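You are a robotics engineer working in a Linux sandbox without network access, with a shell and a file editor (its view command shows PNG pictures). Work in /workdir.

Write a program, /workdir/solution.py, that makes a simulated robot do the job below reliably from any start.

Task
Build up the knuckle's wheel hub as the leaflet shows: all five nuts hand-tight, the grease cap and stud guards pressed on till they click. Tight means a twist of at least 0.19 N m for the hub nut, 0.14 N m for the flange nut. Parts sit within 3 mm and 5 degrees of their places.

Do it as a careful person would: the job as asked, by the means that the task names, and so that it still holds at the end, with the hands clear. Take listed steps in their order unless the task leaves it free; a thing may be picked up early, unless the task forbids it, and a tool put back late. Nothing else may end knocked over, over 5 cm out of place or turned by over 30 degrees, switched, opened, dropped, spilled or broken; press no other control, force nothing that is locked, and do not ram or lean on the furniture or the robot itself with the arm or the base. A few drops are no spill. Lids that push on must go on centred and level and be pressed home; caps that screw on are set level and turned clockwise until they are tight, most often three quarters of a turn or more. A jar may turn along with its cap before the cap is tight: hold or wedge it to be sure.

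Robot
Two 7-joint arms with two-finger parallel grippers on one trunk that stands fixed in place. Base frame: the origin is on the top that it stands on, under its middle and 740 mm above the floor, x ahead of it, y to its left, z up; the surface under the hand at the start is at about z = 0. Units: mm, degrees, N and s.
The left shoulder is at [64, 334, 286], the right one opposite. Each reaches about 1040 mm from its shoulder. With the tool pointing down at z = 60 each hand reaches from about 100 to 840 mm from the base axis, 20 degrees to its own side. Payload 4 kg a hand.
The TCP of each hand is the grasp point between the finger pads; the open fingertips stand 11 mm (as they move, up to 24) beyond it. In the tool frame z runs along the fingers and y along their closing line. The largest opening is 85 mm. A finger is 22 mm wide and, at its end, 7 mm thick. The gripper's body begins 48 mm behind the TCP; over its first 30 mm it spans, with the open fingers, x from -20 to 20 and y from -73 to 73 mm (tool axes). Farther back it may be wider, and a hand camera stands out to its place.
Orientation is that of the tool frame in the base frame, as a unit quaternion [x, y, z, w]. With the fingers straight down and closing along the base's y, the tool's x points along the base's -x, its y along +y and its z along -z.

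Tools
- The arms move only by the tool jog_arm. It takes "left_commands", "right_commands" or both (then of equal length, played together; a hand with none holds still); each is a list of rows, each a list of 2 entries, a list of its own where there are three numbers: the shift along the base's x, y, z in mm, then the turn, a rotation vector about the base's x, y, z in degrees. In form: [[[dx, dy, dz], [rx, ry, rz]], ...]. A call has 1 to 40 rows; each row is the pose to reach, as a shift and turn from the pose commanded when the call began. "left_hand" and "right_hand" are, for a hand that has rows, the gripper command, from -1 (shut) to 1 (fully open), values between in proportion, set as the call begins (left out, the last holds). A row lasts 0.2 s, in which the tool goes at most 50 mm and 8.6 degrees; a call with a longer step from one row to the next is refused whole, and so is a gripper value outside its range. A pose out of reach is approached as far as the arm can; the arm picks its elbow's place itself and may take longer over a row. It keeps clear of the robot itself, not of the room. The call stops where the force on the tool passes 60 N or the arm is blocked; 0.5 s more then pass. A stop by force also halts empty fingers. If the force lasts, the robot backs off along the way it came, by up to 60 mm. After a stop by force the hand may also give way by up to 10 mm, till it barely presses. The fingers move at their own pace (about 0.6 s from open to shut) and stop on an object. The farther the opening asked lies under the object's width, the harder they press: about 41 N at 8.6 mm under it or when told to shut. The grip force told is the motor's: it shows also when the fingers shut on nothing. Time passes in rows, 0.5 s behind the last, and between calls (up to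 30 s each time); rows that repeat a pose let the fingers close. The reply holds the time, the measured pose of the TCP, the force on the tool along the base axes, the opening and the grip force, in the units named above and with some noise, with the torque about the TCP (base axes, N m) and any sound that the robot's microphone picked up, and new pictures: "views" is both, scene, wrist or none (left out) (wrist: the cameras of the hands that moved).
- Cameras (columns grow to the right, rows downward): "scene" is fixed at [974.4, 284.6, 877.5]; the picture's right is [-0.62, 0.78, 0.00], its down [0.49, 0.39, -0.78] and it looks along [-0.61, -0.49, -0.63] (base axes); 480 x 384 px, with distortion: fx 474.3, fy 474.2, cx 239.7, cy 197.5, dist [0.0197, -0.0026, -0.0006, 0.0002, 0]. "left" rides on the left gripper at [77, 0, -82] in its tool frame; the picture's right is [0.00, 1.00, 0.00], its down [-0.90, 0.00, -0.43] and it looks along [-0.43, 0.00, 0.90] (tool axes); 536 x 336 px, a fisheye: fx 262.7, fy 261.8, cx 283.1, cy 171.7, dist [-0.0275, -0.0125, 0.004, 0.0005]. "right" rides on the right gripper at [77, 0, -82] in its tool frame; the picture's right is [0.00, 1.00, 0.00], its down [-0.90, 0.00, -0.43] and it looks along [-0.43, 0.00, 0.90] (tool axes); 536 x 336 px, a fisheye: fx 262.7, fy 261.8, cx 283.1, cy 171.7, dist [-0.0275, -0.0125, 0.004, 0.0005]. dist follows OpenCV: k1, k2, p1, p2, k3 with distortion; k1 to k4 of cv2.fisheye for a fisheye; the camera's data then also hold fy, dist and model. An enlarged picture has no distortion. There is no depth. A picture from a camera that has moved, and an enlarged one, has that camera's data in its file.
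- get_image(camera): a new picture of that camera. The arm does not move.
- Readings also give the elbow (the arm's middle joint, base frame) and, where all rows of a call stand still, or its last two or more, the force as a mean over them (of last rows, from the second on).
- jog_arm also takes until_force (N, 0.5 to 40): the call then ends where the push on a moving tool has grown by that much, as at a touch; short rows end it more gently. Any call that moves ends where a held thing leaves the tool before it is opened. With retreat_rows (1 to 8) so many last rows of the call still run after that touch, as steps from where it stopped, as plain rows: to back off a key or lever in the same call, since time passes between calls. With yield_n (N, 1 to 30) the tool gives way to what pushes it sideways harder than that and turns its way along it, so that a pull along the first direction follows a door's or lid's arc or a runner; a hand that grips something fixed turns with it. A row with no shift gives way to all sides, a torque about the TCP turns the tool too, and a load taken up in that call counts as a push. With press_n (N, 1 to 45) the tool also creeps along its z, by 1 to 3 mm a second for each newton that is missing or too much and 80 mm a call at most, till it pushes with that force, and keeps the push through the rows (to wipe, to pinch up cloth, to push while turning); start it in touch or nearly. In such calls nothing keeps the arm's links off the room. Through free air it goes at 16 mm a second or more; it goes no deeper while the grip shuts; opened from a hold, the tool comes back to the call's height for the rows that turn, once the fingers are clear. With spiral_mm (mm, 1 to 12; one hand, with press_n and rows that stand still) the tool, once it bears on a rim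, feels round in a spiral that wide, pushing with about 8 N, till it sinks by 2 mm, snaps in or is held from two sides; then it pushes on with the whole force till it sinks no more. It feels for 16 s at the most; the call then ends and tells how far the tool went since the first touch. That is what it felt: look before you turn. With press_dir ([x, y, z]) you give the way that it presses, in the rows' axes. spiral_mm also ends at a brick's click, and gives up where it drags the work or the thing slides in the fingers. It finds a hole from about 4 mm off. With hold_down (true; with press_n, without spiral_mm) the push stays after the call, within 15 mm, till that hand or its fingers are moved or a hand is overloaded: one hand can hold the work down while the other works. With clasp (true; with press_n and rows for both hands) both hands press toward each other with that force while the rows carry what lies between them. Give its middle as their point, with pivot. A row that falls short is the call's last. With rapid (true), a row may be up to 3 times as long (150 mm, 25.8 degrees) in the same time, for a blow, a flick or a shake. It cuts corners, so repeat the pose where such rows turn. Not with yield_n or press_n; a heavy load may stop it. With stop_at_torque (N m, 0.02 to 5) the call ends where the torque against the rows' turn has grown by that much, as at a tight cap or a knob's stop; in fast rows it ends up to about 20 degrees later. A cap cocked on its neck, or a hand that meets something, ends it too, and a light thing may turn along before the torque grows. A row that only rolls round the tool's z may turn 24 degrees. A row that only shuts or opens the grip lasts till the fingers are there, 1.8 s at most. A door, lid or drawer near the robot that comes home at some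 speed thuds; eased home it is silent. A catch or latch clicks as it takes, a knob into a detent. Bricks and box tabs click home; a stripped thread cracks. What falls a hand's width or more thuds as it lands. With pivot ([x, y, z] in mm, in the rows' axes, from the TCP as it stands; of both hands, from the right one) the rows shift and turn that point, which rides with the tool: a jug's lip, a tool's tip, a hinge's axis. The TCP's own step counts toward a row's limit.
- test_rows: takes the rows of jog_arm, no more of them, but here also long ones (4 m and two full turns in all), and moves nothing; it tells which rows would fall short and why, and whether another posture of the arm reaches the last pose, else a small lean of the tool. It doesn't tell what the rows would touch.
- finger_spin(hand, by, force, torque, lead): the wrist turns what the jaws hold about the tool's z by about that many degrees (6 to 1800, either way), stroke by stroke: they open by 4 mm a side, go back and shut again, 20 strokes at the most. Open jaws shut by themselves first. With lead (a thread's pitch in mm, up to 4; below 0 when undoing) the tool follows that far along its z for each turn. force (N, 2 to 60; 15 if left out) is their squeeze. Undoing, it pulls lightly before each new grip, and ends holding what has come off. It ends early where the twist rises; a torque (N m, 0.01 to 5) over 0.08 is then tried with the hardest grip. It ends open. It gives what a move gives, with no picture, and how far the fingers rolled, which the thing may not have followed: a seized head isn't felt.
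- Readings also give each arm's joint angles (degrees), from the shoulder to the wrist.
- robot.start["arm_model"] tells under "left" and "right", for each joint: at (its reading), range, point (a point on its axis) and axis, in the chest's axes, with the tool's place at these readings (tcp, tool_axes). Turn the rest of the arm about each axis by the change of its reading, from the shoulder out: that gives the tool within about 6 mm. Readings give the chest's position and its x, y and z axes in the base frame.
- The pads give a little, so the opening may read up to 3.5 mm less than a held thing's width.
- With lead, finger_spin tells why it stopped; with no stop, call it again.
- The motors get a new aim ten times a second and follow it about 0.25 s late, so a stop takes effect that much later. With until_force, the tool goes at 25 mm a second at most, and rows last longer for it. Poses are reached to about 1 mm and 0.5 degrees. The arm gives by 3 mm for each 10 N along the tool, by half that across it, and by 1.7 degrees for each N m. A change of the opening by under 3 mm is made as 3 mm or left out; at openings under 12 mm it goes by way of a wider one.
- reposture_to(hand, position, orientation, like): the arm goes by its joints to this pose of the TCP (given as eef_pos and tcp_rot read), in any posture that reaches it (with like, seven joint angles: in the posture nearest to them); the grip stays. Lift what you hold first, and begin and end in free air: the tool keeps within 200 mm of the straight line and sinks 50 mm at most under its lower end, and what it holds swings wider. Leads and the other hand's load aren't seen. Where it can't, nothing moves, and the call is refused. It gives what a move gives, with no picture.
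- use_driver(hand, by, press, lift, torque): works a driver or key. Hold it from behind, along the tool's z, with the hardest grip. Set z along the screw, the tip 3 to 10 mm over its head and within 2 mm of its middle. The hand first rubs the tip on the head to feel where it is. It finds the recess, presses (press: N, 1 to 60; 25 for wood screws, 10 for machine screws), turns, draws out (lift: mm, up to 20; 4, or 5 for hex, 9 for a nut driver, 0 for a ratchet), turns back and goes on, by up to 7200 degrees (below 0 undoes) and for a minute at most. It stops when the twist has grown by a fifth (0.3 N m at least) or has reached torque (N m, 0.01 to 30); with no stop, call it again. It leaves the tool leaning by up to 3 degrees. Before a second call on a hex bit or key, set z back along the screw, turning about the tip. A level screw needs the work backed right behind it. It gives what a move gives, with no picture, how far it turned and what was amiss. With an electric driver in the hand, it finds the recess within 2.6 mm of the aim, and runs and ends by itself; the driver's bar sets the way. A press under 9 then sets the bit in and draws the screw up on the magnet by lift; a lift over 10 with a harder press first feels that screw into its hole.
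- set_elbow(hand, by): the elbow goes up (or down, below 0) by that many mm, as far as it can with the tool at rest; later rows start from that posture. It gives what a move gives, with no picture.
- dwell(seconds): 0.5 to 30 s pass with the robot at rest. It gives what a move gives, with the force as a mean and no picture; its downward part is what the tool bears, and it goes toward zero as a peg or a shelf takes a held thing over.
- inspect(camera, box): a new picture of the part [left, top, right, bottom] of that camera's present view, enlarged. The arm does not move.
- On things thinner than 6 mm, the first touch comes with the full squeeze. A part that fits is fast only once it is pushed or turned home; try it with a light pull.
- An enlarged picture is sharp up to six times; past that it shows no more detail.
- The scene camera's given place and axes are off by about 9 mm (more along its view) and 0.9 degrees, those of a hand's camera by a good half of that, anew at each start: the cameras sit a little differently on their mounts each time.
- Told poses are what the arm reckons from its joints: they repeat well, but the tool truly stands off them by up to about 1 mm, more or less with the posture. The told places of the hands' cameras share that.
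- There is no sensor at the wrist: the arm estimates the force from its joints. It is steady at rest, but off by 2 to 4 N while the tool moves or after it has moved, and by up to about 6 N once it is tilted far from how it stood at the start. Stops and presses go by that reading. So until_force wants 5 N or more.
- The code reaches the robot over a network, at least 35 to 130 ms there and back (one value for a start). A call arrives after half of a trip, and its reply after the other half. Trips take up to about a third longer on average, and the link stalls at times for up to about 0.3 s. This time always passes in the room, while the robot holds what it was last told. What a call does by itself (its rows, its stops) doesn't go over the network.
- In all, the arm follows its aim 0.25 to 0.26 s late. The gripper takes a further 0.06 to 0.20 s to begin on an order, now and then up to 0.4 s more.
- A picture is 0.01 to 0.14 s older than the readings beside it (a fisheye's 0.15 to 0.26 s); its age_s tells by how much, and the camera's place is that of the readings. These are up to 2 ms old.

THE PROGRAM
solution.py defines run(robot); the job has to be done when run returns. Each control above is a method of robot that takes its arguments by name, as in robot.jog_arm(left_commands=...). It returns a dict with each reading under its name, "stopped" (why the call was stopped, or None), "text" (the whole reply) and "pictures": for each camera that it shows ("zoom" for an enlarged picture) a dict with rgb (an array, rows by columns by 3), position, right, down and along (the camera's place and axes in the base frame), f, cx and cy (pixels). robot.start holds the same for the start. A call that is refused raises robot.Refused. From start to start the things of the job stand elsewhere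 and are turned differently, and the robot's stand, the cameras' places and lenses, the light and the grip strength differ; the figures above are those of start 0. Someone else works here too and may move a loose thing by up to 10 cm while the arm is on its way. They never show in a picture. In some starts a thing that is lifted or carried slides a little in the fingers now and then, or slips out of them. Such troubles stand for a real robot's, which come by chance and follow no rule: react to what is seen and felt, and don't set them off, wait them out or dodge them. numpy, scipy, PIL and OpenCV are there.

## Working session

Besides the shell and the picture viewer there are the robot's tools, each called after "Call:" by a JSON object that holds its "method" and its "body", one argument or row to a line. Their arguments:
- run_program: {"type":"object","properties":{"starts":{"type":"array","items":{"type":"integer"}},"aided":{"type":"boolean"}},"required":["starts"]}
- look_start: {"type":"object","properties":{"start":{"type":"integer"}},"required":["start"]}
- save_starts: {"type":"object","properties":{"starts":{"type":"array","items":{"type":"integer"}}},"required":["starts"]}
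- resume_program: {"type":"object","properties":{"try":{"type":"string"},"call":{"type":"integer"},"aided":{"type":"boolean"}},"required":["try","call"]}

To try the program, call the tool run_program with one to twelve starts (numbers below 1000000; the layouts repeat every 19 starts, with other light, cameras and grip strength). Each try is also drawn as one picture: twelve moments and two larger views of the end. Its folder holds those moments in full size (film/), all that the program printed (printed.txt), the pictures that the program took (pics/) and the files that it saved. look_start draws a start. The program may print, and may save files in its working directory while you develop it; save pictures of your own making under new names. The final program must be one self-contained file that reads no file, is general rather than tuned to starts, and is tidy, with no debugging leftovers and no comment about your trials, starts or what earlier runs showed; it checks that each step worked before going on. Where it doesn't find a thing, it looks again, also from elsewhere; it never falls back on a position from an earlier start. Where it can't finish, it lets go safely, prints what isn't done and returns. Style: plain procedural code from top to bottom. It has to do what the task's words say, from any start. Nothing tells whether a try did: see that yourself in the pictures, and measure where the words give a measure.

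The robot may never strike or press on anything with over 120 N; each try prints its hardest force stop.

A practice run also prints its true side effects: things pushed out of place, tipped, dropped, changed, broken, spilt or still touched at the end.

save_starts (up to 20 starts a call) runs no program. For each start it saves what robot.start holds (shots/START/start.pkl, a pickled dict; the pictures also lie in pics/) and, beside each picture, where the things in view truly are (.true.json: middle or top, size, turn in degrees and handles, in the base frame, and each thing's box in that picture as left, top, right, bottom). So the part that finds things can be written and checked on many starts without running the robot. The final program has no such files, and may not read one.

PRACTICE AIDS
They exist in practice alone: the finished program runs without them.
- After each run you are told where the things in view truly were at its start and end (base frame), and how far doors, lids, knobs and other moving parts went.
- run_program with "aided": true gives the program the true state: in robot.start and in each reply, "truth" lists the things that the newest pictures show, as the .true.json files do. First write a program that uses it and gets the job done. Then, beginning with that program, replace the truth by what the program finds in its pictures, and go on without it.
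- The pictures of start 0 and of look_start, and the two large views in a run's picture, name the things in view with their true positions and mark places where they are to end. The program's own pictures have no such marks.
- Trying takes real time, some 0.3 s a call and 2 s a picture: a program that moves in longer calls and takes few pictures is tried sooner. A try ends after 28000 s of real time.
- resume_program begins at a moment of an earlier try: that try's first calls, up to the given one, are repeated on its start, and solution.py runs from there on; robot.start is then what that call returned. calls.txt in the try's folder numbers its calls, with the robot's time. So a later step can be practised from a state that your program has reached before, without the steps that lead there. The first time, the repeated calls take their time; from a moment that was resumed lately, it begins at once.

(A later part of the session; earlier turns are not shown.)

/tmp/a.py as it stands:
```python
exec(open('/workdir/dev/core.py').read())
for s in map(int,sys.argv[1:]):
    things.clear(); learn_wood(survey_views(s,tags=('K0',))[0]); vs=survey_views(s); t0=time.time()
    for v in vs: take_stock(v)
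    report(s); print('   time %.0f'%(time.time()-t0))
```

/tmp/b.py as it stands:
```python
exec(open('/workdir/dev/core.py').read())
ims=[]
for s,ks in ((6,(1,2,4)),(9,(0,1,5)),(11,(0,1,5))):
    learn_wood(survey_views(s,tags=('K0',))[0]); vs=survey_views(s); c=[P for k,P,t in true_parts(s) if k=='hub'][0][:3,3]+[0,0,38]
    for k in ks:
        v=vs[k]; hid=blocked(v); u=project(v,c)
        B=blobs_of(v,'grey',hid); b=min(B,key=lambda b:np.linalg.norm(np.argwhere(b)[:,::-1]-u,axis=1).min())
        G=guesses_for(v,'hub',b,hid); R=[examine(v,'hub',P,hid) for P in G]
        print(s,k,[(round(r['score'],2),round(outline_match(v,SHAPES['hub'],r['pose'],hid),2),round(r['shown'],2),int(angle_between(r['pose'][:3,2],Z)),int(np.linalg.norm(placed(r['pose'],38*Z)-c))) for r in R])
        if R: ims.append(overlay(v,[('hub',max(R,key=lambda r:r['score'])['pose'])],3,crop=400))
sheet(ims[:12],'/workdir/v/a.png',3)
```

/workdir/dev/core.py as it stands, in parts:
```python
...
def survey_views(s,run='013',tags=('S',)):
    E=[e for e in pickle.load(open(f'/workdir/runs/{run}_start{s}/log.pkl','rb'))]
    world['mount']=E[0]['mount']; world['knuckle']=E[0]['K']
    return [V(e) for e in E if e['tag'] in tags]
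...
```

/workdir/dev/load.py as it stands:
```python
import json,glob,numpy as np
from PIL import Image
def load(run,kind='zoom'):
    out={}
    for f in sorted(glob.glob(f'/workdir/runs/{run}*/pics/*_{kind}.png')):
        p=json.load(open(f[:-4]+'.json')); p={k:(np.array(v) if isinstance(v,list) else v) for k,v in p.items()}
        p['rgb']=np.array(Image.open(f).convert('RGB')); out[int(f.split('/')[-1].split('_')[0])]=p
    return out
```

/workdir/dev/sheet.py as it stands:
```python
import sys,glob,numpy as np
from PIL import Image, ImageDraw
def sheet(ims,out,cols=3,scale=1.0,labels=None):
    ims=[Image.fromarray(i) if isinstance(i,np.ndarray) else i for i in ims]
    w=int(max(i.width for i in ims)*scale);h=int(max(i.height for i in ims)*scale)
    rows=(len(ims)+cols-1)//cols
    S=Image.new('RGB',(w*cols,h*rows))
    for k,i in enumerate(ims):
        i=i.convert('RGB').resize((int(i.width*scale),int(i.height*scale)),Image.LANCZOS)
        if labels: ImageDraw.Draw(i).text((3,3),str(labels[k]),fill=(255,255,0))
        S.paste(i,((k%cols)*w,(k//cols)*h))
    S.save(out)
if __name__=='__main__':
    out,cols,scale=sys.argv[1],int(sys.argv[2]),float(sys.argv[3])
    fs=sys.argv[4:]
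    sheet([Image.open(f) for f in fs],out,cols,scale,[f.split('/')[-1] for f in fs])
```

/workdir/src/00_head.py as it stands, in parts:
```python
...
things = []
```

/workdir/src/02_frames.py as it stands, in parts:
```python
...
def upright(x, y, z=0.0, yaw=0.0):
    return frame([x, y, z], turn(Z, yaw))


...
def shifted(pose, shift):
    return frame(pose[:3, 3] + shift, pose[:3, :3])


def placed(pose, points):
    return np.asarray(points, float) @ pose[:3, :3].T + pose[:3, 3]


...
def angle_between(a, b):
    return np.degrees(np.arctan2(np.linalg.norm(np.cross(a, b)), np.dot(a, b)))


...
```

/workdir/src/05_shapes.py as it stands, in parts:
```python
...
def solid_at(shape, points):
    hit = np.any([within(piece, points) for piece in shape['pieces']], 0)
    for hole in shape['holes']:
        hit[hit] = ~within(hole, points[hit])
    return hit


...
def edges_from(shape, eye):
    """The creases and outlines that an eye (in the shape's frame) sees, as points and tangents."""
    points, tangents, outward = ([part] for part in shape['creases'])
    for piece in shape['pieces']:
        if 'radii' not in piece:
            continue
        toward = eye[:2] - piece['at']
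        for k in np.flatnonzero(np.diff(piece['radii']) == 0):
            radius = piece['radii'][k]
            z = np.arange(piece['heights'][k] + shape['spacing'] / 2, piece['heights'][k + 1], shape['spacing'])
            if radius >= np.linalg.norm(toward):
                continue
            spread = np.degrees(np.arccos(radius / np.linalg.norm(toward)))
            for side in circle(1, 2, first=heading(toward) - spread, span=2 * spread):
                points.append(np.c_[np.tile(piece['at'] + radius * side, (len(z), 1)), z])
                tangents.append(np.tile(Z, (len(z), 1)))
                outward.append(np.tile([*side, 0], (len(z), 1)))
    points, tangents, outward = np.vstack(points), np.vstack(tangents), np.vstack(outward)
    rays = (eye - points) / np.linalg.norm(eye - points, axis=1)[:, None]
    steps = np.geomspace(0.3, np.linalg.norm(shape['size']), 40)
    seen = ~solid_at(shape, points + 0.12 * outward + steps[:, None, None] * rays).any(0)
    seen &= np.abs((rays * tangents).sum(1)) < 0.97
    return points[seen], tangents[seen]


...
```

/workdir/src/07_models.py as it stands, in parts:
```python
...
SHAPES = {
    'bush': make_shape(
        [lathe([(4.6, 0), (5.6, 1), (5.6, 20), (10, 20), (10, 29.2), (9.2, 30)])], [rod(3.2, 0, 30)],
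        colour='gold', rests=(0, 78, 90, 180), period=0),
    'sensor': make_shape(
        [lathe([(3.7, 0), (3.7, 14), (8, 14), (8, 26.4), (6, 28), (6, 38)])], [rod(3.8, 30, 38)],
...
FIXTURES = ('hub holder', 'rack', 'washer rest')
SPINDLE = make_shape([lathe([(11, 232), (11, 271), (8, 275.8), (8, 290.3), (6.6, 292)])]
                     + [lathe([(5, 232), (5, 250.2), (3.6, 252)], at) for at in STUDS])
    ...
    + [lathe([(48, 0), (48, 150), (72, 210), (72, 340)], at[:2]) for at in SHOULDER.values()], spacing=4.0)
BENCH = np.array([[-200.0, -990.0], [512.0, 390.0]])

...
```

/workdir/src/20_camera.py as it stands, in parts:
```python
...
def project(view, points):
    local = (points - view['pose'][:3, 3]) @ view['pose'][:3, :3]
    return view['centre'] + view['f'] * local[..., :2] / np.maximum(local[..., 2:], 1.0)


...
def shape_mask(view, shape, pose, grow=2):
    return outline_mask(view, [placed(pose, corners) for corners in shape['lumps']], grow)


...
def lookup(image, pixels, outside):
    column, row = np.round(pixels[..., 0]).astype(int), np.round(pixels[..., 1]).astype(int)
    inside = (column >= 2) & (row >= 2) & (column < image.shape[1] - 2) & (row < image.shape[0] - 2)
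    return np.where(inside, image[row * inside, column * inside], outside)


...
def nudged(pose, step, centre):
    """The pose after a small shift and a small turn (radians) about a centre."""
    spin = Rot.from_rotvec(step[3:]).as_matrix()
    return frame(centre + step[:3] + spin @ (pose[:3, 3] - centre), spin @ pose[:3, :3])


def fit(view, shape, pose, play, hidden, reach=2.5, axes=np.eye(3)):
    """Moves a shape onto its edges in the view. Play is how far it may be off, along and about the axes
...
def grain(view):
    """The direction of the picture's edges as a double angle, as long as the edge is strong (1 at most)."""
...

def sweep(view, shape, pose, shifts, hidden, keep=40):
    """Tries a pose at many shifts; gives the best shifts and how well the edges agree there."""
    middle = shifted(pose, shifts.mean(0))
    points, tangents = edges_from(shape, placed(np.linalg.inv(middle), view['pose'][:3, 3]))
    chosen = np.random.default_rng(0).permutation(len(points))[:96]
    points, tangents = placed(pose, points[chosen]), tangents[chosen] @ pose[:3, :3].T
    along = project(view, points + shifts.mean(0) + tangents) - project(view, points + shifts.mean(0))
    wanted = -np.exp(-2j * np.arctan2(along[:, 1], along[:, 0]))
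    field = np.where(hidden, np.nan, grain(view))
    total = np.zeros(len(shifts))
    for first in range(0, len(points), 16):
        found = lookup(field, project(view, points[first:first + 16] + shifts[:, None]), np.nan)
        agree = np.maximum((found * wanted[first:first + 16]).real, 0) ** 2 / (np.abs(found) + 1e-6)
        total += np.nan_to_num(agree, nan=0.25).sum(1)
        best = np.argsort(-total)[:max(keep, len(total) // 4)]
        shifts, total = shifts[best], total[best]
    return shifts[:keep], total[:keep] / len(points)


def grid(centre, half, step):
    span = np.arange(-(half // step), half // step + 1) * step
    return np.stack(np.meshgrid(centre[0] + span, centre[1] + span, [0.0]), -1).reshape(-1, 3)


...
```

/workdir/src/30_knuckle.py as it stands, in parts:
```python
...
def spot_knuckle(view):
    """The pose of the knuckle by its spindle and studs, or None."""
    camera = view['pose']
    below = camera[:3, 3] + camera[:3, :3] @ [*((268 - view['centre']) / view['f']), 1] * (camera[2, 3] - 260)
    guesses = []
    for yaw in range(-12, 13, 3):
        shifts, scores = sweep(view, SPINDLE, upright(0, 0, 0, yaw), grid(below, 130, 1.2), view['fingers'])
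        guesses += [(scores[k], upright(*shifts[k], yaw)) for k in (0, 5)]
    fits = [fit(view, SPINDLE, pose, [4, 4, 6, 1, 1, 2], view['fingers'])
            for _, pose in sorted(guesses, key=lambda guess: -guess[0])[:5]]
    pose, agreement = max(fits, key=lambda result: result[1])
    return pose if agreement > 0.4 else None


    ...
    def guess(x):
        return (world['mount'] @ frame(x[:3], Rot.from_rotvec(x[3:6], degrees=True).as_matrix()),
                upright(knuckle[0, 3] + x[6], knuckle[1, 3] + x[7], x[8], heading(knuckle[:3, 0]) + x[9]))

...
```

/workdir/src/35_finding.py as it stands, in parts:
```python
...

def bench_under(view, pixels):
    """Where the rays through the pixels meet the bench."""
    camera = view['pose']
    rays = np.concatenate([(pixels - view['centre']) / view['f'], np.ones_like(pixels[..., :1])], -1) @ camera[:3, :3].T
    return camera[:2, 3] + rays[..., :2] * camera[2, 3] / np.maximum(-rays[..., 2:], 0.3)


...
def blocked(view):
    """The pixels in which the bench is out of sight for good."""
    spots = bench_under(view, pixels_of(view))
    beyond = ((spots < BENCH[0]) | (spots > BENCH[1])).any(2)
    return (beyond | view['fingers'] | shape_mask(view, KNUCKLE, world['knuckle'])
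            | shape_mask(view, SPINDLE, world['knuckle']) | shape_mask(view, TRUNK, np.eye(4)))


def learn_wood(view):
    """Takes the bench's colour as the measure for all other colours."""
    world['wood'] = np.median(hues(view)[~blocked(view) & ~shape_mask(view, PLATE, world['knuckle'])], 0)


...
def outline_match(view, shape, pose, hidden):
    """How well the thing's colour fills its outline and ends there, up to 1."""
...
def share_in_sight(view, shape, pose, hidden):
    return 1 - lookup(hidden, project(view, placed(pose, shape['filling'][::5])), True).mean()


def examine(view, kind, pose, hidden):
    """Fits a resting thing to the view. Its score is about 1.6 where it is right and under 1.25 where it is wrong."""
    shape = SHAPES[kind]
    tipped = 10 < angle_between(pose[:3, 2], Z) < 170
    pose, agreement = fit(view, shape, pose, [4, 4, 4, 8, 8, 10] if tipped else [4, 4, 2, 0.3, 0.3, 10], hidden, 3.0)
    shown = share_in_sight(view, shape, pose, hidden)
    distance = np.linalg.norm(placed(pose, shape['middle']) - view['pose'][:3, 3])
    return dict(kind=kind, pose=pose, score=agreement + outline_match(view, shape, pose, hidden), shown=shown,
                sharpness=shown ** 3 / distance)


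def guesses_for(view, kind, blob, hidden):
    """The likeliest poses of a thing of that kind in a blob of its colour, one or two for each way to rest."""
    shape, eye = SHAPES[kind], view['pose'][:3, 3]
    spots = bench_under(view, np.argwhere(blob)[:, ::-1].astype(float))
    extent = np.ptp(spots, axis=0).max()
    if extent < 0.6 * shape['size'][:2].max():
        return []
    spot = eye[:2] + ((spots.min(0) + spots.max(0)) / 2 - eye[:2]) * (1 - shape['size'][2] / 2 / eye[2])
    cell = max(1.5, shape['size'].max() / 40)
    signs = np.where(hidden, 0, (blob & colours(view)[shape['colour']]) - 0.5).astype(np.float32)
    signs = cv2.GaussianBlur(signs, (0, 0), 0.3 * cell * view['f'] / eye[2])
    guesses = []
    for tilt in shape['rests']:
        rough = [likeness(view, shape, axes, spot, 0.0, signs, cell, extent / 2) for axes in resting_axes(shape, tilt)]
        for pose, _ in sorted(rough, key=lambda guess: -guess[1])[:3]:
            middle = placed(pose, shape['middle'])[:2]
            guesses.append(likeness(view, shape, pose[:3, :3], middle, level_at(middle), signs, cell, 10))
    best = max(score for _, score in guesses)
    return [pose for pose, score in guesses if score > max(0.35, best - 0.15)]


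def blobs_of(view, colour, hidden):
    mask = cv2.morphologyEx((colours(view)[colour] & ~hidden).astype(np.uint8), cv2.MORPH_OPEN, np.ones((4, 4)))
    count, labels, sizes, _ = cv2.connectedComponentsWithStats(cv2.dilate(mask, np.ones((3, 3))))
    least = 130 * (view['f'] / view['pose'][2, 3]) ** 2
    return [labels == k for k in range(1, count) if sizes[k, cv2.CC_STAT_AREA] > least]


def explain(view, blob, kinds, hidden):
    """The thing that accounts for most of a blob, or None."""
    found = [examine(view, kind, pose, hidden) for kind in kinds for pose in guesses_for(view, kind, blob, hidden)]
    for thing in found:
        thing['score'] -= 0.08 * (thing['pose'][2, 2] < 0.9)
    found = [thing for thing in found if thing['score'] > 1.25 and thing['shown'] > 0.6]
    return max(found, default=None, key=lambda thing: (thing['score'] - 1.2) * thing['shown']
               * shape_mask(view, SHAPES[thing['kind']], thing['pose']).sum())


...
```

View /workdir/v/a.png

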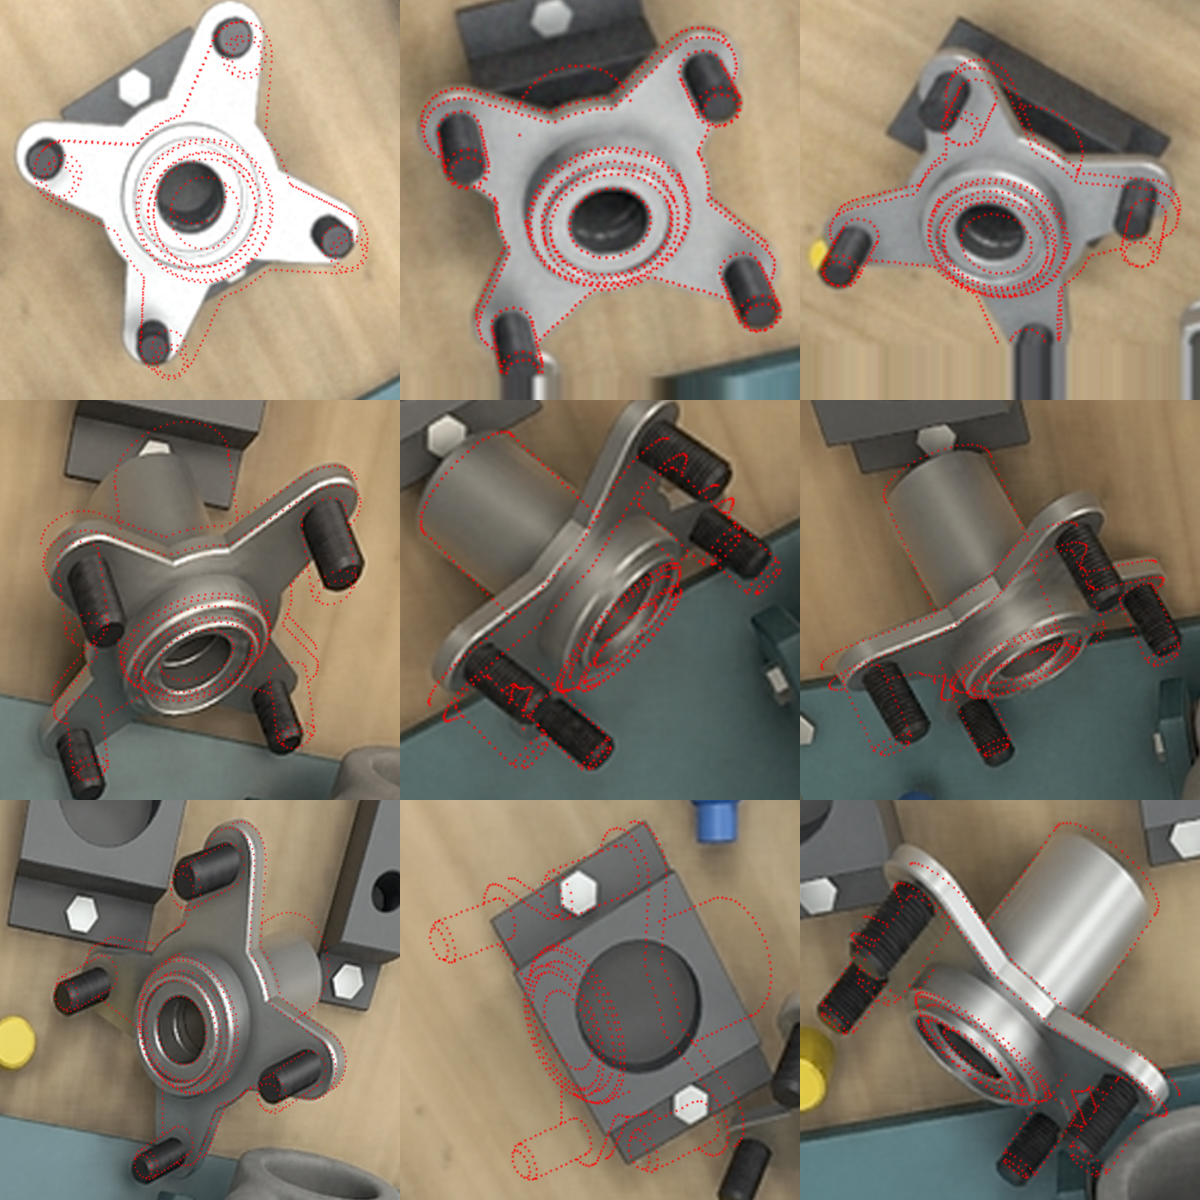

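```bash
cd /workdir && python3 - <<'E'
s=open('src/05_shapes.py').read()
s=s.replace("steps = np.geomspace(0.3, np.linalg.norm(shape['size']), 40)","steps = np.r_[np.geomspace(0.3, 10, 16), np.arange(13, 0.8 * np.linalg.norm(shape['size']), 3)]")
open('src/05_shapes.py','w').write(s)
s=open('src/07_models.py').read()
s=s.replace("[[-200.0, -990.0]","[[-50.0, -990.0]")
open('src/07_models.py','w').write(s)
s=open('src/35_finding.py').read()
a=s.index("def examine"); b=s.index("def guesses_for")
s=s[:a]+'''def snapped(view, shape, pose, hidden):
    """The pose nearby, shifted and turned a little, at which the edges of a large thing agree best."""
    middle, side = placed(pose, shape['middle']), np.cross(Z, pose[:3, 2])
    tilts = (-5, 0, 5) if np.linalg.norm(side) > 0.2 else (0,)
    tries = []
    for spin in [yaw * Z + tilt * side for yaw in (-8, -4, 0, 4, 8) for tilt in tilts]:
        turned = nudged(pose, np.r_[0, 0, 0, np.radians(spin)], middle)
        shifts, scores = sweep(view, shape, turned, grid([0, 0], 12, 1.0), hidden)
        tries.append((scores[0], shifted(turned, shifts[0])))
    return max(tries, key=lambda attempt: attempt[0])[1]


def examine(view, kind, pose, hidden):
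    """Fits a resting thing to the view. Its score is about 1.6 where it is right and under 1.25 where it is wrong."""
    shape = SHAPES[kind]
    tipped = 10 < angle_between(pose[:3, 2], Z) < 170
    pose, agreement = fit(view, shape, pose, [4, 4, 4, 8, 8, 10] if tipped else [4, 4, 2, 0.3, 0.3, 10], hidden, 3.0)
    shown = share_in_sight(view, shape, pose, hidden)
    distance = np.linalg.norm(placed(pose, shape['middle']) - view['pose'][:3, 3])
    return dict(kind=kind, pose=pose, score=agreement + outline_match(view, shape, pose, hidden), shown=shown,
                sharpness=shown ** 3 / distance)


'''+s[b:]
s=s.replace("    return [pose for pose, score in guesses if score > max(0.35, best - 0.15)]","    poses = [pose for pose, score in guesses if score > max(0.38, best - 0.15)]\n    return [snapped(view, shape, pose, hidden) for pose in poses] if shape['size'].max() > 80 else poses")
open('src/35_finding.py','w').write(s)
s=open('/tmp/b.py').read()
s=s.replace("[(round(r['score'],2),round(outline_match(v,SHAPES['hub'],r['pose'],hid),2),round(r['shown'],2),int(angle_between(r['pose'][:3,2],Z)),int(np.linalg.norm(placed(r['pose'],38*Z)-c))) for r in R]","['%.2f o%.2f t%d d%d'%(r['score'],outline_match(v,SHAPES['hub'],r['pose'],hid),angle_between(r['pose'][:3,2],Z),np.linalg.norm(placed(r['pose'],38*Z)-c)) for r in R]")
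open('/tmp/b.py','w').write(s)
E
time python3 /tmp/b.py
```

```text
6 1 ['1.48 o0.69 t0 d1', '0.62 o0.33 t61 d20', '0.72 o0.45 t52 d23', '0.74 o0.50 t62 d14']
6 2 ['1.53 o0.81 t0 d3', '0.78 o0.44 t0 d35', '0.57 o0.25 t0 d41', '0.97 o0.48 t54 d25', '0.80 o0.30 t55 d31', '0.96 o0.48 t54 d25', '0.69 o0.37 t179 d18', '0.74 o0.48 t179 d36', '0.76 o0.38 t179 d18']
6 4 ['1.39 o0.68 t0 d4', '1.39 o0.68 t0 d3', '1.40 o0.68 t0 d4', '0.73 o0.28 t53 d28', '0.81 o0.34 t50 d25', '0.84 o0.38 t55 d25', '0.69 o0.36 t179 d10', '0.79 o0.42 t179 d11']
9 0 ['1.27 o0.58 t52 d1']
9 1 ['0.69 o0.43 t62 d69', '1.19 o0.59 t56 d4', '0.48 o0.30 t60 d71']
9 5 ['0.67 o0.51 t0 d82', '0.64 o0.46 t0 d80', '0.49 o0.30 t0 d82', '1.01 o0.47 t59 d3', '1.09 o0.53 t59 d2', '0.62 o0.48 t59 d97', '0.66 o0.45 t179 d87', '0.58 o0.42 t179 d82', '0.63 o0.42 t179 d87']
11 0 ['0.88 o0.45 t0 d17', '1.42 o0.77 t52 d1', '1.41 o0.77 t52 d1', '0.66 o0.40 t62 d66']
11 1 ['0.53 o0.29 t54 d74', '0.58 o0.36 t61 d95', '0.71 o0.46 t61 d80']
11 5 ['0.56 o0.35 t0 d86', '0.67 o0.48 t0 d82', '0.63 o0.45 t0 d84', '1.11 o0.57 t57 d3', '0.58 o0.35 t53 d97', '0.79 o0.62 t58 d88', '0.58 o0.36 t179 d85', '0.72 o0.49 t179 d83', '0.59 o0.36 t179 d85']
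real	0m13.051s
user	0m13.308s
sys	0m0.276s
```

View /workdir/v/a.png

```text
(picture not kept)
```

```bash
cd /workdir && python3 - <<'E'
s=open('src/20_camera.py').read()
a=s.index("def sweep"); b=s.index("def grid")
s=s[:a]+'''def sweep(view, shape, pose, shifts, hidden, spins=((0, 0, 0),), keep=20):
    """Tries a pose at many shifts and small turns (rotation vectors); gives the best poses and their scores."""
    centre, middle = shifts.mean(0), placed(pose, shape['middle'])
    points, tangents = edges_from(shape, placed(np.linalg.inv(shifted(pose, centre)), view['pose'][:3, 3]))
    chosen = np.random.default_rng(0).permutation(len(points))[:144]
    spins = np.radians(spins)
    turns = Rot.from_rotvec(spins).as_matrix().transpose(0, 2, 1)
    points = middle + (placed(pose, points[chosen]) - middle) @ turns
    along = project(view, points + centre + tangents[chosen] @ pose[:3, :3].T @ turns) - project(view, points + centre)
    wanted = -np.exp(-2j * np.arctan2(along[..., 1], along[..., 0]))
    field = np.where(hidden, np.nan, grain(view))
    spin, shift = np.divmod(np.arange(len(spins) * len(shifts)), len(shifts))
    total = np.zeros(len(spin))
    for first in range(0, len(chosen), 16):
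        found = lookup(field, project(view, points[spin, first:first + 16] + shifts[shift, None]), np.nan)
        agree = np.maximum((found * wanted[spin, first:first + 16]).real, 0) ** 2 / (np.abs(found) + 1e-6)
        total += np.nan_to_num(agree, nan=0.25).sum(1)
        best = np.argsort(-total)[:max(keep, len(total) // 3)]
        spin, shift, total = spin[best], shift[best], total[best]
    return ([nudged(pose, np.r_[shifts[j], spins[i]], middle) for i, j in zip(spin[:keep], shift[:keep])],
            total[:keep] / len(chosen))


'''+s[b:]
open('src/20_camera.py','w').write(s)
s=open('src/30_knuckle.py').read()
a=s.index("    guesses = []"); b=s.index("    pose, agreement = max")
s=s[:a]+'''    guesses = []
    for yaw in range(-12, 13, 3):
        poses, scores = sweep(view, SPINDLE, upright(0, 0, 0, yaw), grid(below, 130, 1.2), view['fingers'])
        guesses += [(scores[k], poses[k]) for k in (0, 5)]
    fits = [fit(view, SPINDLE, pose, [4, 4, 6, 1, 1, 2], view['fingers'])
            for _, pose in sorted(guesses, key=lambda guess: -guess[0])[:5]]
'''+s[b:]
open('src/30_knuckle.py','w').write(s)
s=open('src/35_finding.py').read()
a=s.index("def snapped"); b=s.index("def examine")
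s=s[:a]+'''def snapped(view, shape, pose, hidden):
    """The pose nearby, shifted and turned a little, at which the edges of a large thing agree best."""
    side = np.cross(Z, pose[:3, 2])
    tilts = (-10, -5, 0, 5, 10) if np.linalg.norm(side) > 0.2 else (0,)
    spins = [yaw * Z + 0.8 * tilt * side + roll * pose[:3, 2] for yaw in (-8, -4, 0, 4, 8) for tilt in tilts for roll in tilts]
    return sweep(view, shape, pose, grid([0, 0], 10, 1.25), hidden, spins)[0][0]


'''+s[b:]
open('src/35_finding.py','w').write(s)
E
export OMP_NUM_THREADS=1 OPENBLAS_NUM_THREADS=1; time python3 /tmp/b.py
```

```text
6 1 ['1.48 o0.69 t0 d1', '0.75 o0.42 t64 d19', '0.71 o0.44 t50 d23', '0.61 o0.41 t56 d23']
6 2 ['1.53 o0.81 t0 d3', '0.82 o0.48 t0 d29', '0.63 o0.31 t0 d35', '0.87 o0.43 t50 d24', '1.00 o0.51 t50 d24', '0.92 o0.43 t46 d24', '0.72 o0.40 t179 d20', '0.65 o0.35 t179 d42', '0.70 o0.35 t179 d17']
6 4 ['1.39 o0.68 t0 d3', '1.40 o0.69 t0 d4', '1.39 o0.68 t0 d3', '0.90 o0.39 t48 d25', '0.87 o0.36 t48 d24', '0.86 o0.38 t51 d23', '0.74 o0.41 t179 d25', '0.79 o0.42 t179 d13']
9 0 ['1.36 o0.59 t52 d1']
9 1 ['0.78 o0.57 t65 d88', '1.61 o0.84 t53 d1', '0.48 o0.28 t64 d73']
9 5 ['0.65 o0.49 t0 d80', '0.65 o0.48 t0 d80', '0.65 o0.47 t0 d82', '1.65 o0.87 t53 d3', '1.65 o0.87 t53 d3', '0.78 o0.60 t51 d87', '0.60 o0.42 t179 d83', '0.63 o0.46 t179 d83', '0.58 o0.41 t179 d81']
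11 0 ['0.96 o0.48 t0 d19', '1.54 o0.79 t52 d2', '1.54 o0.79 t52 d2', '0.72 o0.42 t63 d62']
11 1 ['0.60 o0.35 t65 d71', '0.90 o0.64 t63 d86', '0.64 o0.39 t63 d71']
11 5 ['0.74 o0.53 t0 d89', '0.59 o0.36 t0 d83', '0.62 o0.47 t0 d84', '1.57 o0.83 t53 d1', '0.66 o0.44 t47 d99', '0.67 o0.48 t62 d95', '0.59 o0.35 t179 d85', '0.80 o0.54 t179 d84', '0.62 o0.40 t179 d84']
real	0m13.561s
user	0m12.693s
sys	0m0.584s
```

```bash
cd /workdir && python3 - <<'E'
s=open('src/35_finding.py').read()
a=s.index("def explain")
s=s[:a]+'''def explain(view, blob, colour, hidden, rivals=()):
    """The thing that accounts for most of a blob, or None."""
    found = [examine(view, kind, pose, hidden) for kind, shape in SHAPES.items() if shape['colour'] in SHADES[colour]
             for pose in guesses_for(view, kind, blob, hidden)]
    return max([thing for thing in [*found, *rivals] if thing['score'] > 1.3 and thing['shown'] > 0.6], default=None,
               key=lambda thing: (thing['score'] - 1.2) * thing['shown']
               * np.sqrt(shape_mask(view, SHAPES[thing['kind']], thing['pose']).sum()))


def forget(thing):
    things[:] = [other for other in things if other is not thing]


def top_of(thing):
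    return placed(thing['pose'], SHAPES[thing['kind']]['hull'])[:, 2].max()


def overlap(thing, other):
    """The share of a thing that lies inside another one."""
    points = placed(np.linalg.inv(other['pose']) @ thing['pose'], SHAPES[thing['kind']]['filling'][::5])
    return solid_at(SHAPES[other['kind']], points).mean()


def covered(view, colour, skip=None):
    """What is out of sight or already accounted for, when things of a colour are sought."""
    hidden = view['blocked'].copy()
    for thing in things:
        if thing is not skip and (colour == 'grey' or thing['kind'] not in FIXTURES):
            hidden |= shape_mask(view, SHAPES[thing['kind']], thing['pose'])
    return hidden


def check_known(view):
    """Drops the things that are no longer where they were, and looks anew at those that now show more sharply."""
    hidden = view['blocked']
    for thing in sorted(things, key=top_of, reverse=True):
        shape = SHAPES[thing['kind']]
        if share_in_sight(view, shape, thing['pose'], hidden) > 0.75:
            again = examine(view, thing['kind'], thing['pose'], hidden)
            if again['score'] < 1.1 and not (thing['kind'] in FIXTURES and thing['score'] > 1.55):
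                forget(thing)
                continue
            if again['sharpness'] > 1.1 * thing['sharpness'] or again['score'] > thing['score'] + 0.15:
                colour = next(name for name, shades in SHADES.items() if shape['colour'] in shades)
                blob = shape_mask(view, shape, again['pose'], 8) & ~hidden
                thing.update(explain(view, blob, colour, hidden, [again]) or {})
        hidden = hidden | shape_mask(view, SHAPES[thing['kind']], thing['pose'])


def take_stock(view):
    """Brings the list of things up to date with a view."""
    view['blocked'] = blocked(view)
    check_known(view)
    for colour in SHADES:
        blobs = blobs_of(view, colour, covered(view, colour))
        while blobs:
            blob = blobs.pop()
            thing = explain(view, blob, colour, covered(view, colour))
            if thing:
                things[:] = [other for other in things if overlap(other, thing) < 0.25] + [thing]
                blobs += blobs_of(view, colour, covered(view, colour) | ~blob)
'''
s=s.replace('''    return dict(kind=kind, pose=pose, score=agreement + outline_match(view, shape, pose, hidden), shown=shown,
                sharpness=shown ** 3 / distance)''','''    score = agreement + outline_match(view, shape, pose, hidden) - 0.08 * (pose[2, 2] < 0.9)
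    return dict(kind=kind, pose=pose, score=score, shown=shown, sharpness=shown ** 3 / distance)''')
s=s.replace("def bench_under","SHADES = {'grey': ('grey',), 'bright': ('bright',), 'gold': ('gold', 'yellow'), 'red': ('red',), 'blue': ('blue',)}\n\n\ndef bench_under")
open('src/35_finding.py','w').write(s)
E
export OMP_NUM_THREADS=1 OPENBLAS_NUM_THREADS=1; (python3 /tmp/a.py 0 1 2 6 > /tmp/o1 2>&1 &  python3 /tmp/a.py 8 9 11 12 > /tmp/o2 2>&1; wait); cat /tmp/o1 /tmp/o2
```

```text
0 minscore 1.51 OFF hub nut [  91. -177.    7.] d3.1 tilt 0/0 s1.78 | fix rack:1.62 hub holder:1.83 washer rest:1.61 | guards [428. -44.]/0 [ 466. -145.]/0
   time 29
1 minscore 1.63 OFF sensor [195. 176.  19.] d1.5 tilt 180/0 s1.87 | fix hub holder:1.89 rack:1.65 washer rest:1.66 | guards [289. 120.]/0 [426.  24.]/0
   time 34
2 minscore 1.42 OFF washer [215. 185.  14.] d3.1 tilt 0/0 s1.61 | OFF flange nut [324. 204.   7.] d4.2 tilt 0/0 s1.63 | fix hub holder:1.82 rack:1.61 washer rest:1.56 | guards [257. 152.]/0 [ 404. -184.]/0
   time 30
6 minscore 1.54 MISS hub [215. -65.  42.] | fix rack:1.64 washer rest:1.64 hub holder:1.31 washer rest:1.55 | guards [143. -30.]/0 [473. -39.]/0
   time 31
8 minscore 1.33 fix rack:1.59 hub holder:1.51 washer rest:1.67 | guards [374. -93.]/0 [ 421. -211.]/0
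   time 33
9 minscore 1.57 OFF hub [ 226. -140.   36.] d3.2 tilt 53/53 s1.57 | fix rack:1.67 hub holder:1.90 washer rest:1.57 | guards [ 404. -161.]/0 [376. -70.]/0
   time 24
11 minscore 1.53 fix hub holder:1.91 rack:1.63 washer rest:1.61 | guards [ 196. -151.]/0 [403. -61.]/0
   time 22
12 minscore 1.49 fix rack:1.61 hub holder:1.87 washer rest:1.63 | guards [ 399. -125.]/0 [465.  81.]/0
   time 25
```

```bash
cd /workdir && python3 - <<'E'
s=open('src/35_finding.py').read()
a=s.index("def explain"); b=s.index("def forget")
s=s[:a]+'''def explain(view, blob, kinds, hidden, rivals=()):
    """The thing that accounts for most of a blob, or None."""
    found = [examine(view, kind, pose, hidden) for kind in kinds for pose in guesses_for(view, kind, blob, hidden)]
    return max([thing for thing in [*found, *rivals] if thing['score'] > 1.3 and thing['shown'] > 0.6], default=None,
               key=lambda thing: (thing['score'] - 1.2) * thing['shown']
               * np.sqrt(shape_mask(view, SHAPES[thing['kind']], thing['pose']).sum()))


'''+s[b:]
a=s.index("def covered")
s=s[:a]+'''def covered(view, kinds):
    """What is out of sight or already accounted for, when things of these kinds are sought."""
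    hidden = view['blocked'].copy()
    for thing in things:
        if thing['kind'] in LARGE + kinds or not (kinds == LARGE or thing['kind'] in FIXTURES):
            hidden |= shape_mask(view, SHAPES[thing['kind']], thing['pose'])
    return hidden


def check_known(view):
    """Drops the things that are no longer where they were, and looks anew at those that now show more sharply."""
    hidden = view['blocked']
    for thing in sorted(things, key=top_of, reverse=True):
        shape = SHAPES[thing['kind']]
        if share_in_sight(view, shape, thing['pose'], hidden) > 0.75:
            again = examine(view, thing['kind'], thing['pose'], hidden)
            if again['score'] < (0.8 if thing['kind'] in FIXTURES else 1.1):
                forget(thing)
                continue
            if again['sharpness'] > 1.1 * thing['sharpness'] or again['score'] > thing['score'] + 0.15:
                kinds = next(kinds for _, kinds in SEARCHES if thing['kind'] in kinds)
                blob = shape_mask(view, shape, again['pose'], 8) & ~hidden
                thing.update(explain(view, blob, kinds, hidden, [again]) or {})
        hidden = hidden | shape_mask(view, SHAPES[thing['kind']], thing['pose'])


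def take_stock(view):
    """Brings the list of things up to date with a view."""
    view['blocked'] = blocked(view)
    check_known(view)
    for colour, kinds in SEARCHES:
        blobs = blobs_of(view, colour, covered(view, kinds))
        while blobs:
            blob = blobs.pop()
            thing = explain(view, blob, kinds, covered(view, kinds))
            if thing and all(overlap(thing, other) < 0.25 or other['score'] < thing['score'] for other in things):
                things[:] = [other for other in things if overlap(other, thing) < 0.25] + [thing]
                blobs += blobs_of(view, colour, covered(view, kinds) | ~blob)
'''
s=s.replace("SHADES = {'grey': ('grey',), 'bright': ('bright',), 'gold': ('gold', 'yellow'), 'red': ('red',), 'blue': ('blue',)}\n","""LARGE = ('shield', 'bearing', 'hub')
SEARCHES = [('grey', LARGE), ('grey', ('cap', 'flange nut') + FIXTURES), ('bright', ('washer',)),
            ('gold', ('bush', 'hub nut', 'guard')), ('red', ('seal',)), ('blue', ('sensor',))]
""")
open('src/35_finding.py','w').write(s)
E
export OMP_NUM_THREADS=1 OPENBLAS_NUM_THREADS=1; (python3 /tmp/a.py 0 1 2 6 > /tmp/o1 2>&1 &  python3 /tmp/a.py 8 9 11 12 > /tmp/o2 2>&1; wait); cat /tmp/o1 /tmp/o2
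```

```text
0 minscore 1.51 OFF hub nut [  91. -177.    7.] d3.1 tilt 0/0 s1.78 | fix rack:1.62 hub holder:1.83 washer rest:1.61 | guards [428. -44.]/0 [ 466. -145.]/0
   time 24
1 minscore 1.63 OFF sensor [195. 176.  19.] d1.5 tilt 180/0 s1.87 | fix hub holder:1.89 rack:1.65 washer rest:1.66 | guards [289. 120.]/0 [426.  24.]/0
   time 29
2 minscore 1.42 OFF washer [215. 185.  14.] d3.1 tilt 0/0 s1.61 | OFF flange nut [324. 204.   7.] d4.2 tilt 0/0 s1.63 | fix hub holder:1.82 rack:1.61 washer rest:1.56 | guards [257. 152.]/0 [ 404. -184.]/0
   time 22
6 minscore 1.54 MISS hub [215. -65.  42.] | fix rack:1.64 washer rest:1.64 hub holder:1.31 washer rest:1.55 | guards [143. -30.]/0 [473. -39.]/0
   time 21
8 minscore 1.33 fix rack:1.59 hub holder:1.51 washer rest:1.67 | guards [374. -93.]/0 [ 421. -211.]/0
   time 18
9 minscore 1.53 fix rack:1.67 hub holder:1.78 washer rest:1.57 | guards [ 404. -161.]/0 [376. -70.]/0
   time 22
11 minscore 1.46 fix rack:1.64 hub holder:1.91 washer rest:1.61 | guards [ 196. -151.]/0 [403. -61.]/0
   time 23
12 minscore 1.41 fix rack:1.61 hub holder:1.87 washer rest:1.62 | guards [ 399. -125.]/0 [465.  81.]/0
   time 22
```

```bash
cd /workdir && cat > /tmp/c.py <<'E'
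exec(open('/workdir/dev/core.py').read())
s=6
learn_wood(survey_views(s,tags=('K0',))[0]); vs=survey_views(s)
for k,v in enumerate(vs[:6]):
    take_stock(v); print(k,[f"{t['kind']} {t['pose'][:3,3].round()} {t['score']:.2f}" for t in things if t['kind'] in LARGE+FIXTURES])
    if k in(1,2):
        hid=covered(v,LARGE)
        for b in blobs_of(v,'grey',hid):
            R=[examine(v,'hub',P,hid) for P in guesses_for(v,'hub',b,hid)]
            if R: print('   ',['%.2f t%d %s'%(r['score'],angle_between(r['pose'][:3,2],Z),r['pose'][:3,3].round()) for r in R[:4]])
E
python3 /tmp/c.py
```

```text
0 ['rack [323. -37.  -0.] 1.77']
1 ['rack [324. -39.  -0.] 1.64', 'hub [214. -66.   3.] 1.48', 'washer rest [215.  83.   0.] 1.64']
    ['0.64 t64 [270. -57.  18.]', '0.64 t62 [278. -67.  19.]', '0.65 t62 [278.  -9.  18.]']
2 ['rack [324. -39.  -0.] 1.64', 'hub [214. -66.   3.] 1.48', 'washer rest [215.  83.   0.] 1.64']
    ['0.39 t64 [318. -24.  20.]']
3 ['rack [324. -39.  -0.] 1.64', 'hub [214. -66.   3.] 1.48', 'washer rest [215.  83.   0.] 1.64']
4 ['rack [324. -39.  -0.] 1.64', 'hub [214. -66.   3.] 1.48', 'washer rest [215.  83.   0.] 1.64']
5 ['rack [324. -39.  -0.] 1.64', 'hub [215. -65.   5.] 1.54', 'washer rest [215.  83.   0.] 1.64']
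```

```bash
cd /workdir && python3 - <<'E'
s=open('src/35_finding.py').read()
s=s.replace('''            if again['score'] < (0.8 if thing['kind'] in FIXTURES else 1.1):
                forget(thing)
                continue
            if again['sharpness'] > 1.1 * thing['sharpness'] or again['score'] > thing['score'] + 0.15:''','''            sharper = again['sharpness'] > 1.1 * thing['sharpness']
            if again['score'] < (0.8 if thing['kind'] in FIXTURES else 1.1) and (sharper or again['outline'] < 0.25):
                forget(thing)
                continue
            if sharper or again['score'] > thing['score'] + 0.15:''')
s=s.replace('''    score = agreement + outline_match(view, shape, pose, hidden) - 0.08 * (pose[2, 2] < 0.9)
    return dict(kind=kind, pose=pose, score=score, shown=shown, sharpness=shown ** 3 / distance)''','''    outline = outline_match(view, shape, pose, hidden)
    return dict(kind=kind, pose=pose, score=agreement + outline - 0.08 * (pose[2, 2] < 0.9), outline=outline,
                shown=shown, sharpness=shown ** 3 / distance)''')
open('src/35_finding.py','w').write(s)
E
export OMP_NUM_THREADS=1 OPENBLAS_NUM_THREADS=1; python3 /tmp/a.py 6; head -5 runs/013_start1/calls.txt | cut -c1-200; grep -h reposture runs/0*/printed.txt | cut -c1-220 | head -8; sed -n 1,40p runs/013_start1/printed.txt | grep -o "^[0-9]* [a-z_]* \| t [0-9.]* \|q \[.*\]" | paste - - - | head -24
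```

```text
6 minscore 1.54 fix rack:1.64 washer rest:1.64 | guards [143. -30.]/0 [473. -39.]/0
   time 24
1 7.6 s reposture_to
2 16.4 s reposture_to
3 17.2 s jog_arm
4 17.4 s inspect
5 22.2 s jog_arm
1 reposture_to {} t 7.6 [200.1, 560.0, 350.1] F [0.9, -0.5, -0.3] T [0.15, 0.35, 0.35] op 85.1 0.1 q [-57, -6, 2, 104, 0, 82, -1]  
2 reposture_to {} t 15.9 [400.3, -290.4, 419.8] F [-0.7, 0.5, 0.5] T [-0.12, 0.12, 0.16] op 85.1 0.1 q [12, 4, 6, 82, 0, 94, -6]  
1 reposture_to {} t 7.7 [219.4, 540.2, 400.2] F [1.7, -1.2, 0.7] T [0.18, 0.27, 0.09] op 85.1 0.1 q [-53, -7, 0, 96, 0, 91, -2]  
2 reposture_to {} t 14.9 [309.5, -255.2, 470.3] F [1.8, -0.1, 2.4] T [0.11, 0.24, 0.12] op 85.1 0.1 q [13, -6, -2, 82, 0, 104, -16]  
1 reposture_to {} t 7.6 [219.8, 540.2, 400.5] F [0.7, -0.7, -0.5] T [0.2, 0.28, 0.25] op 85.1 0.1 q [-49, -7, 3, 96, 0, 91, -2]  
2 reposture_to {} t 16.4 [309.6, -254.7, 469.9] F [-0.2, 0.5, 0.6] T [-0.19, 0.07, 0.08] op 85.1 0.2 q [21, -6, 4, 82, 0, 104, -17]  
1 reposture_to {} t 7.5 [219.7, 539.8, 399.6] F [0.3, 0.3, 0.8] T [-0.01, -0.05, -0.04] op 85.1 0.1 q [-52, -7, 1, 96, 0, 91, -2]  
2 reposture_to {} t 15.6 [310.2, -255.2, 469.8] F [0.3, -1.3, -1.2] T [0.25, 0.26, 0.0] op 85.1 0.0 q [16, -6, 0, 82, 0, 104, -17]  
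1 reposture_to 	 t 7.6 	q [-49, -7, 3, 96, 0, 91, -2]
2 reposture_to 	 t 16.4 	q [21, -6, 4, 82, 0, 104, -17]
3 jog_arm 	 t 17.2 	q [21, -6, 4, 82, 0, 104, -17]
5 jog_arm 	 t 22.2 	q [4, -6, -6, 104, 0, 82, -110]
7 jog_arm 	 t 25.3 	q [18, 0, -16, 90, 0, 90, -64]
9 jog_arm 	 t 27.5 	q [32, -9, 20, 107, 3, 81, -12]
11 jog_arm 	 t 29.6 	q [27, -21, 31, 103, 11, 95, 3]
13 jog_arm 	 t 32.5 	q [45, 6, 24, 95, 10, 95, 38]
15 jog_arm 	 t 36.0 	q [40, -7, 32, 104, 4, 82, 131]
17 jog_arm 	 t 38.7 	q [29, -24, 2, 107, 1, 97, 73]
19 jog_arm 	 t 41.1 	q [-6, -11, -54, 94, -9, 92, 12]
21 jog_arm 	 t 43.7 	q [48, 32, -60, 60, 28, 101, -22]
23 jog_arm 	 t 46.0 	q [37, 44, -52, 36, 36, 110, -14]
25 jog_arm 	 t 48.0 	q [6, 29, -56, 63, 23, 99, -20]
27 jog_arm 	 t 50.5 	q [8, 25, -67, 82, 25, 103, 6]
29 jog_arm 	 t 53.7 	q [-24, 25, -49, 66, 17, 101, -15]
31 jog_arm 	 t 56.6 	q [-68, 7, -32, 83, 4, 91, -4]
33 jog_arm 	 t 58.4 	q [-61, 24, -32, 63, 12, 96, -12]
35 jog_arm 	 t 60.5 	q [-85, 4, -19, 86, 1, 90, -4]
```

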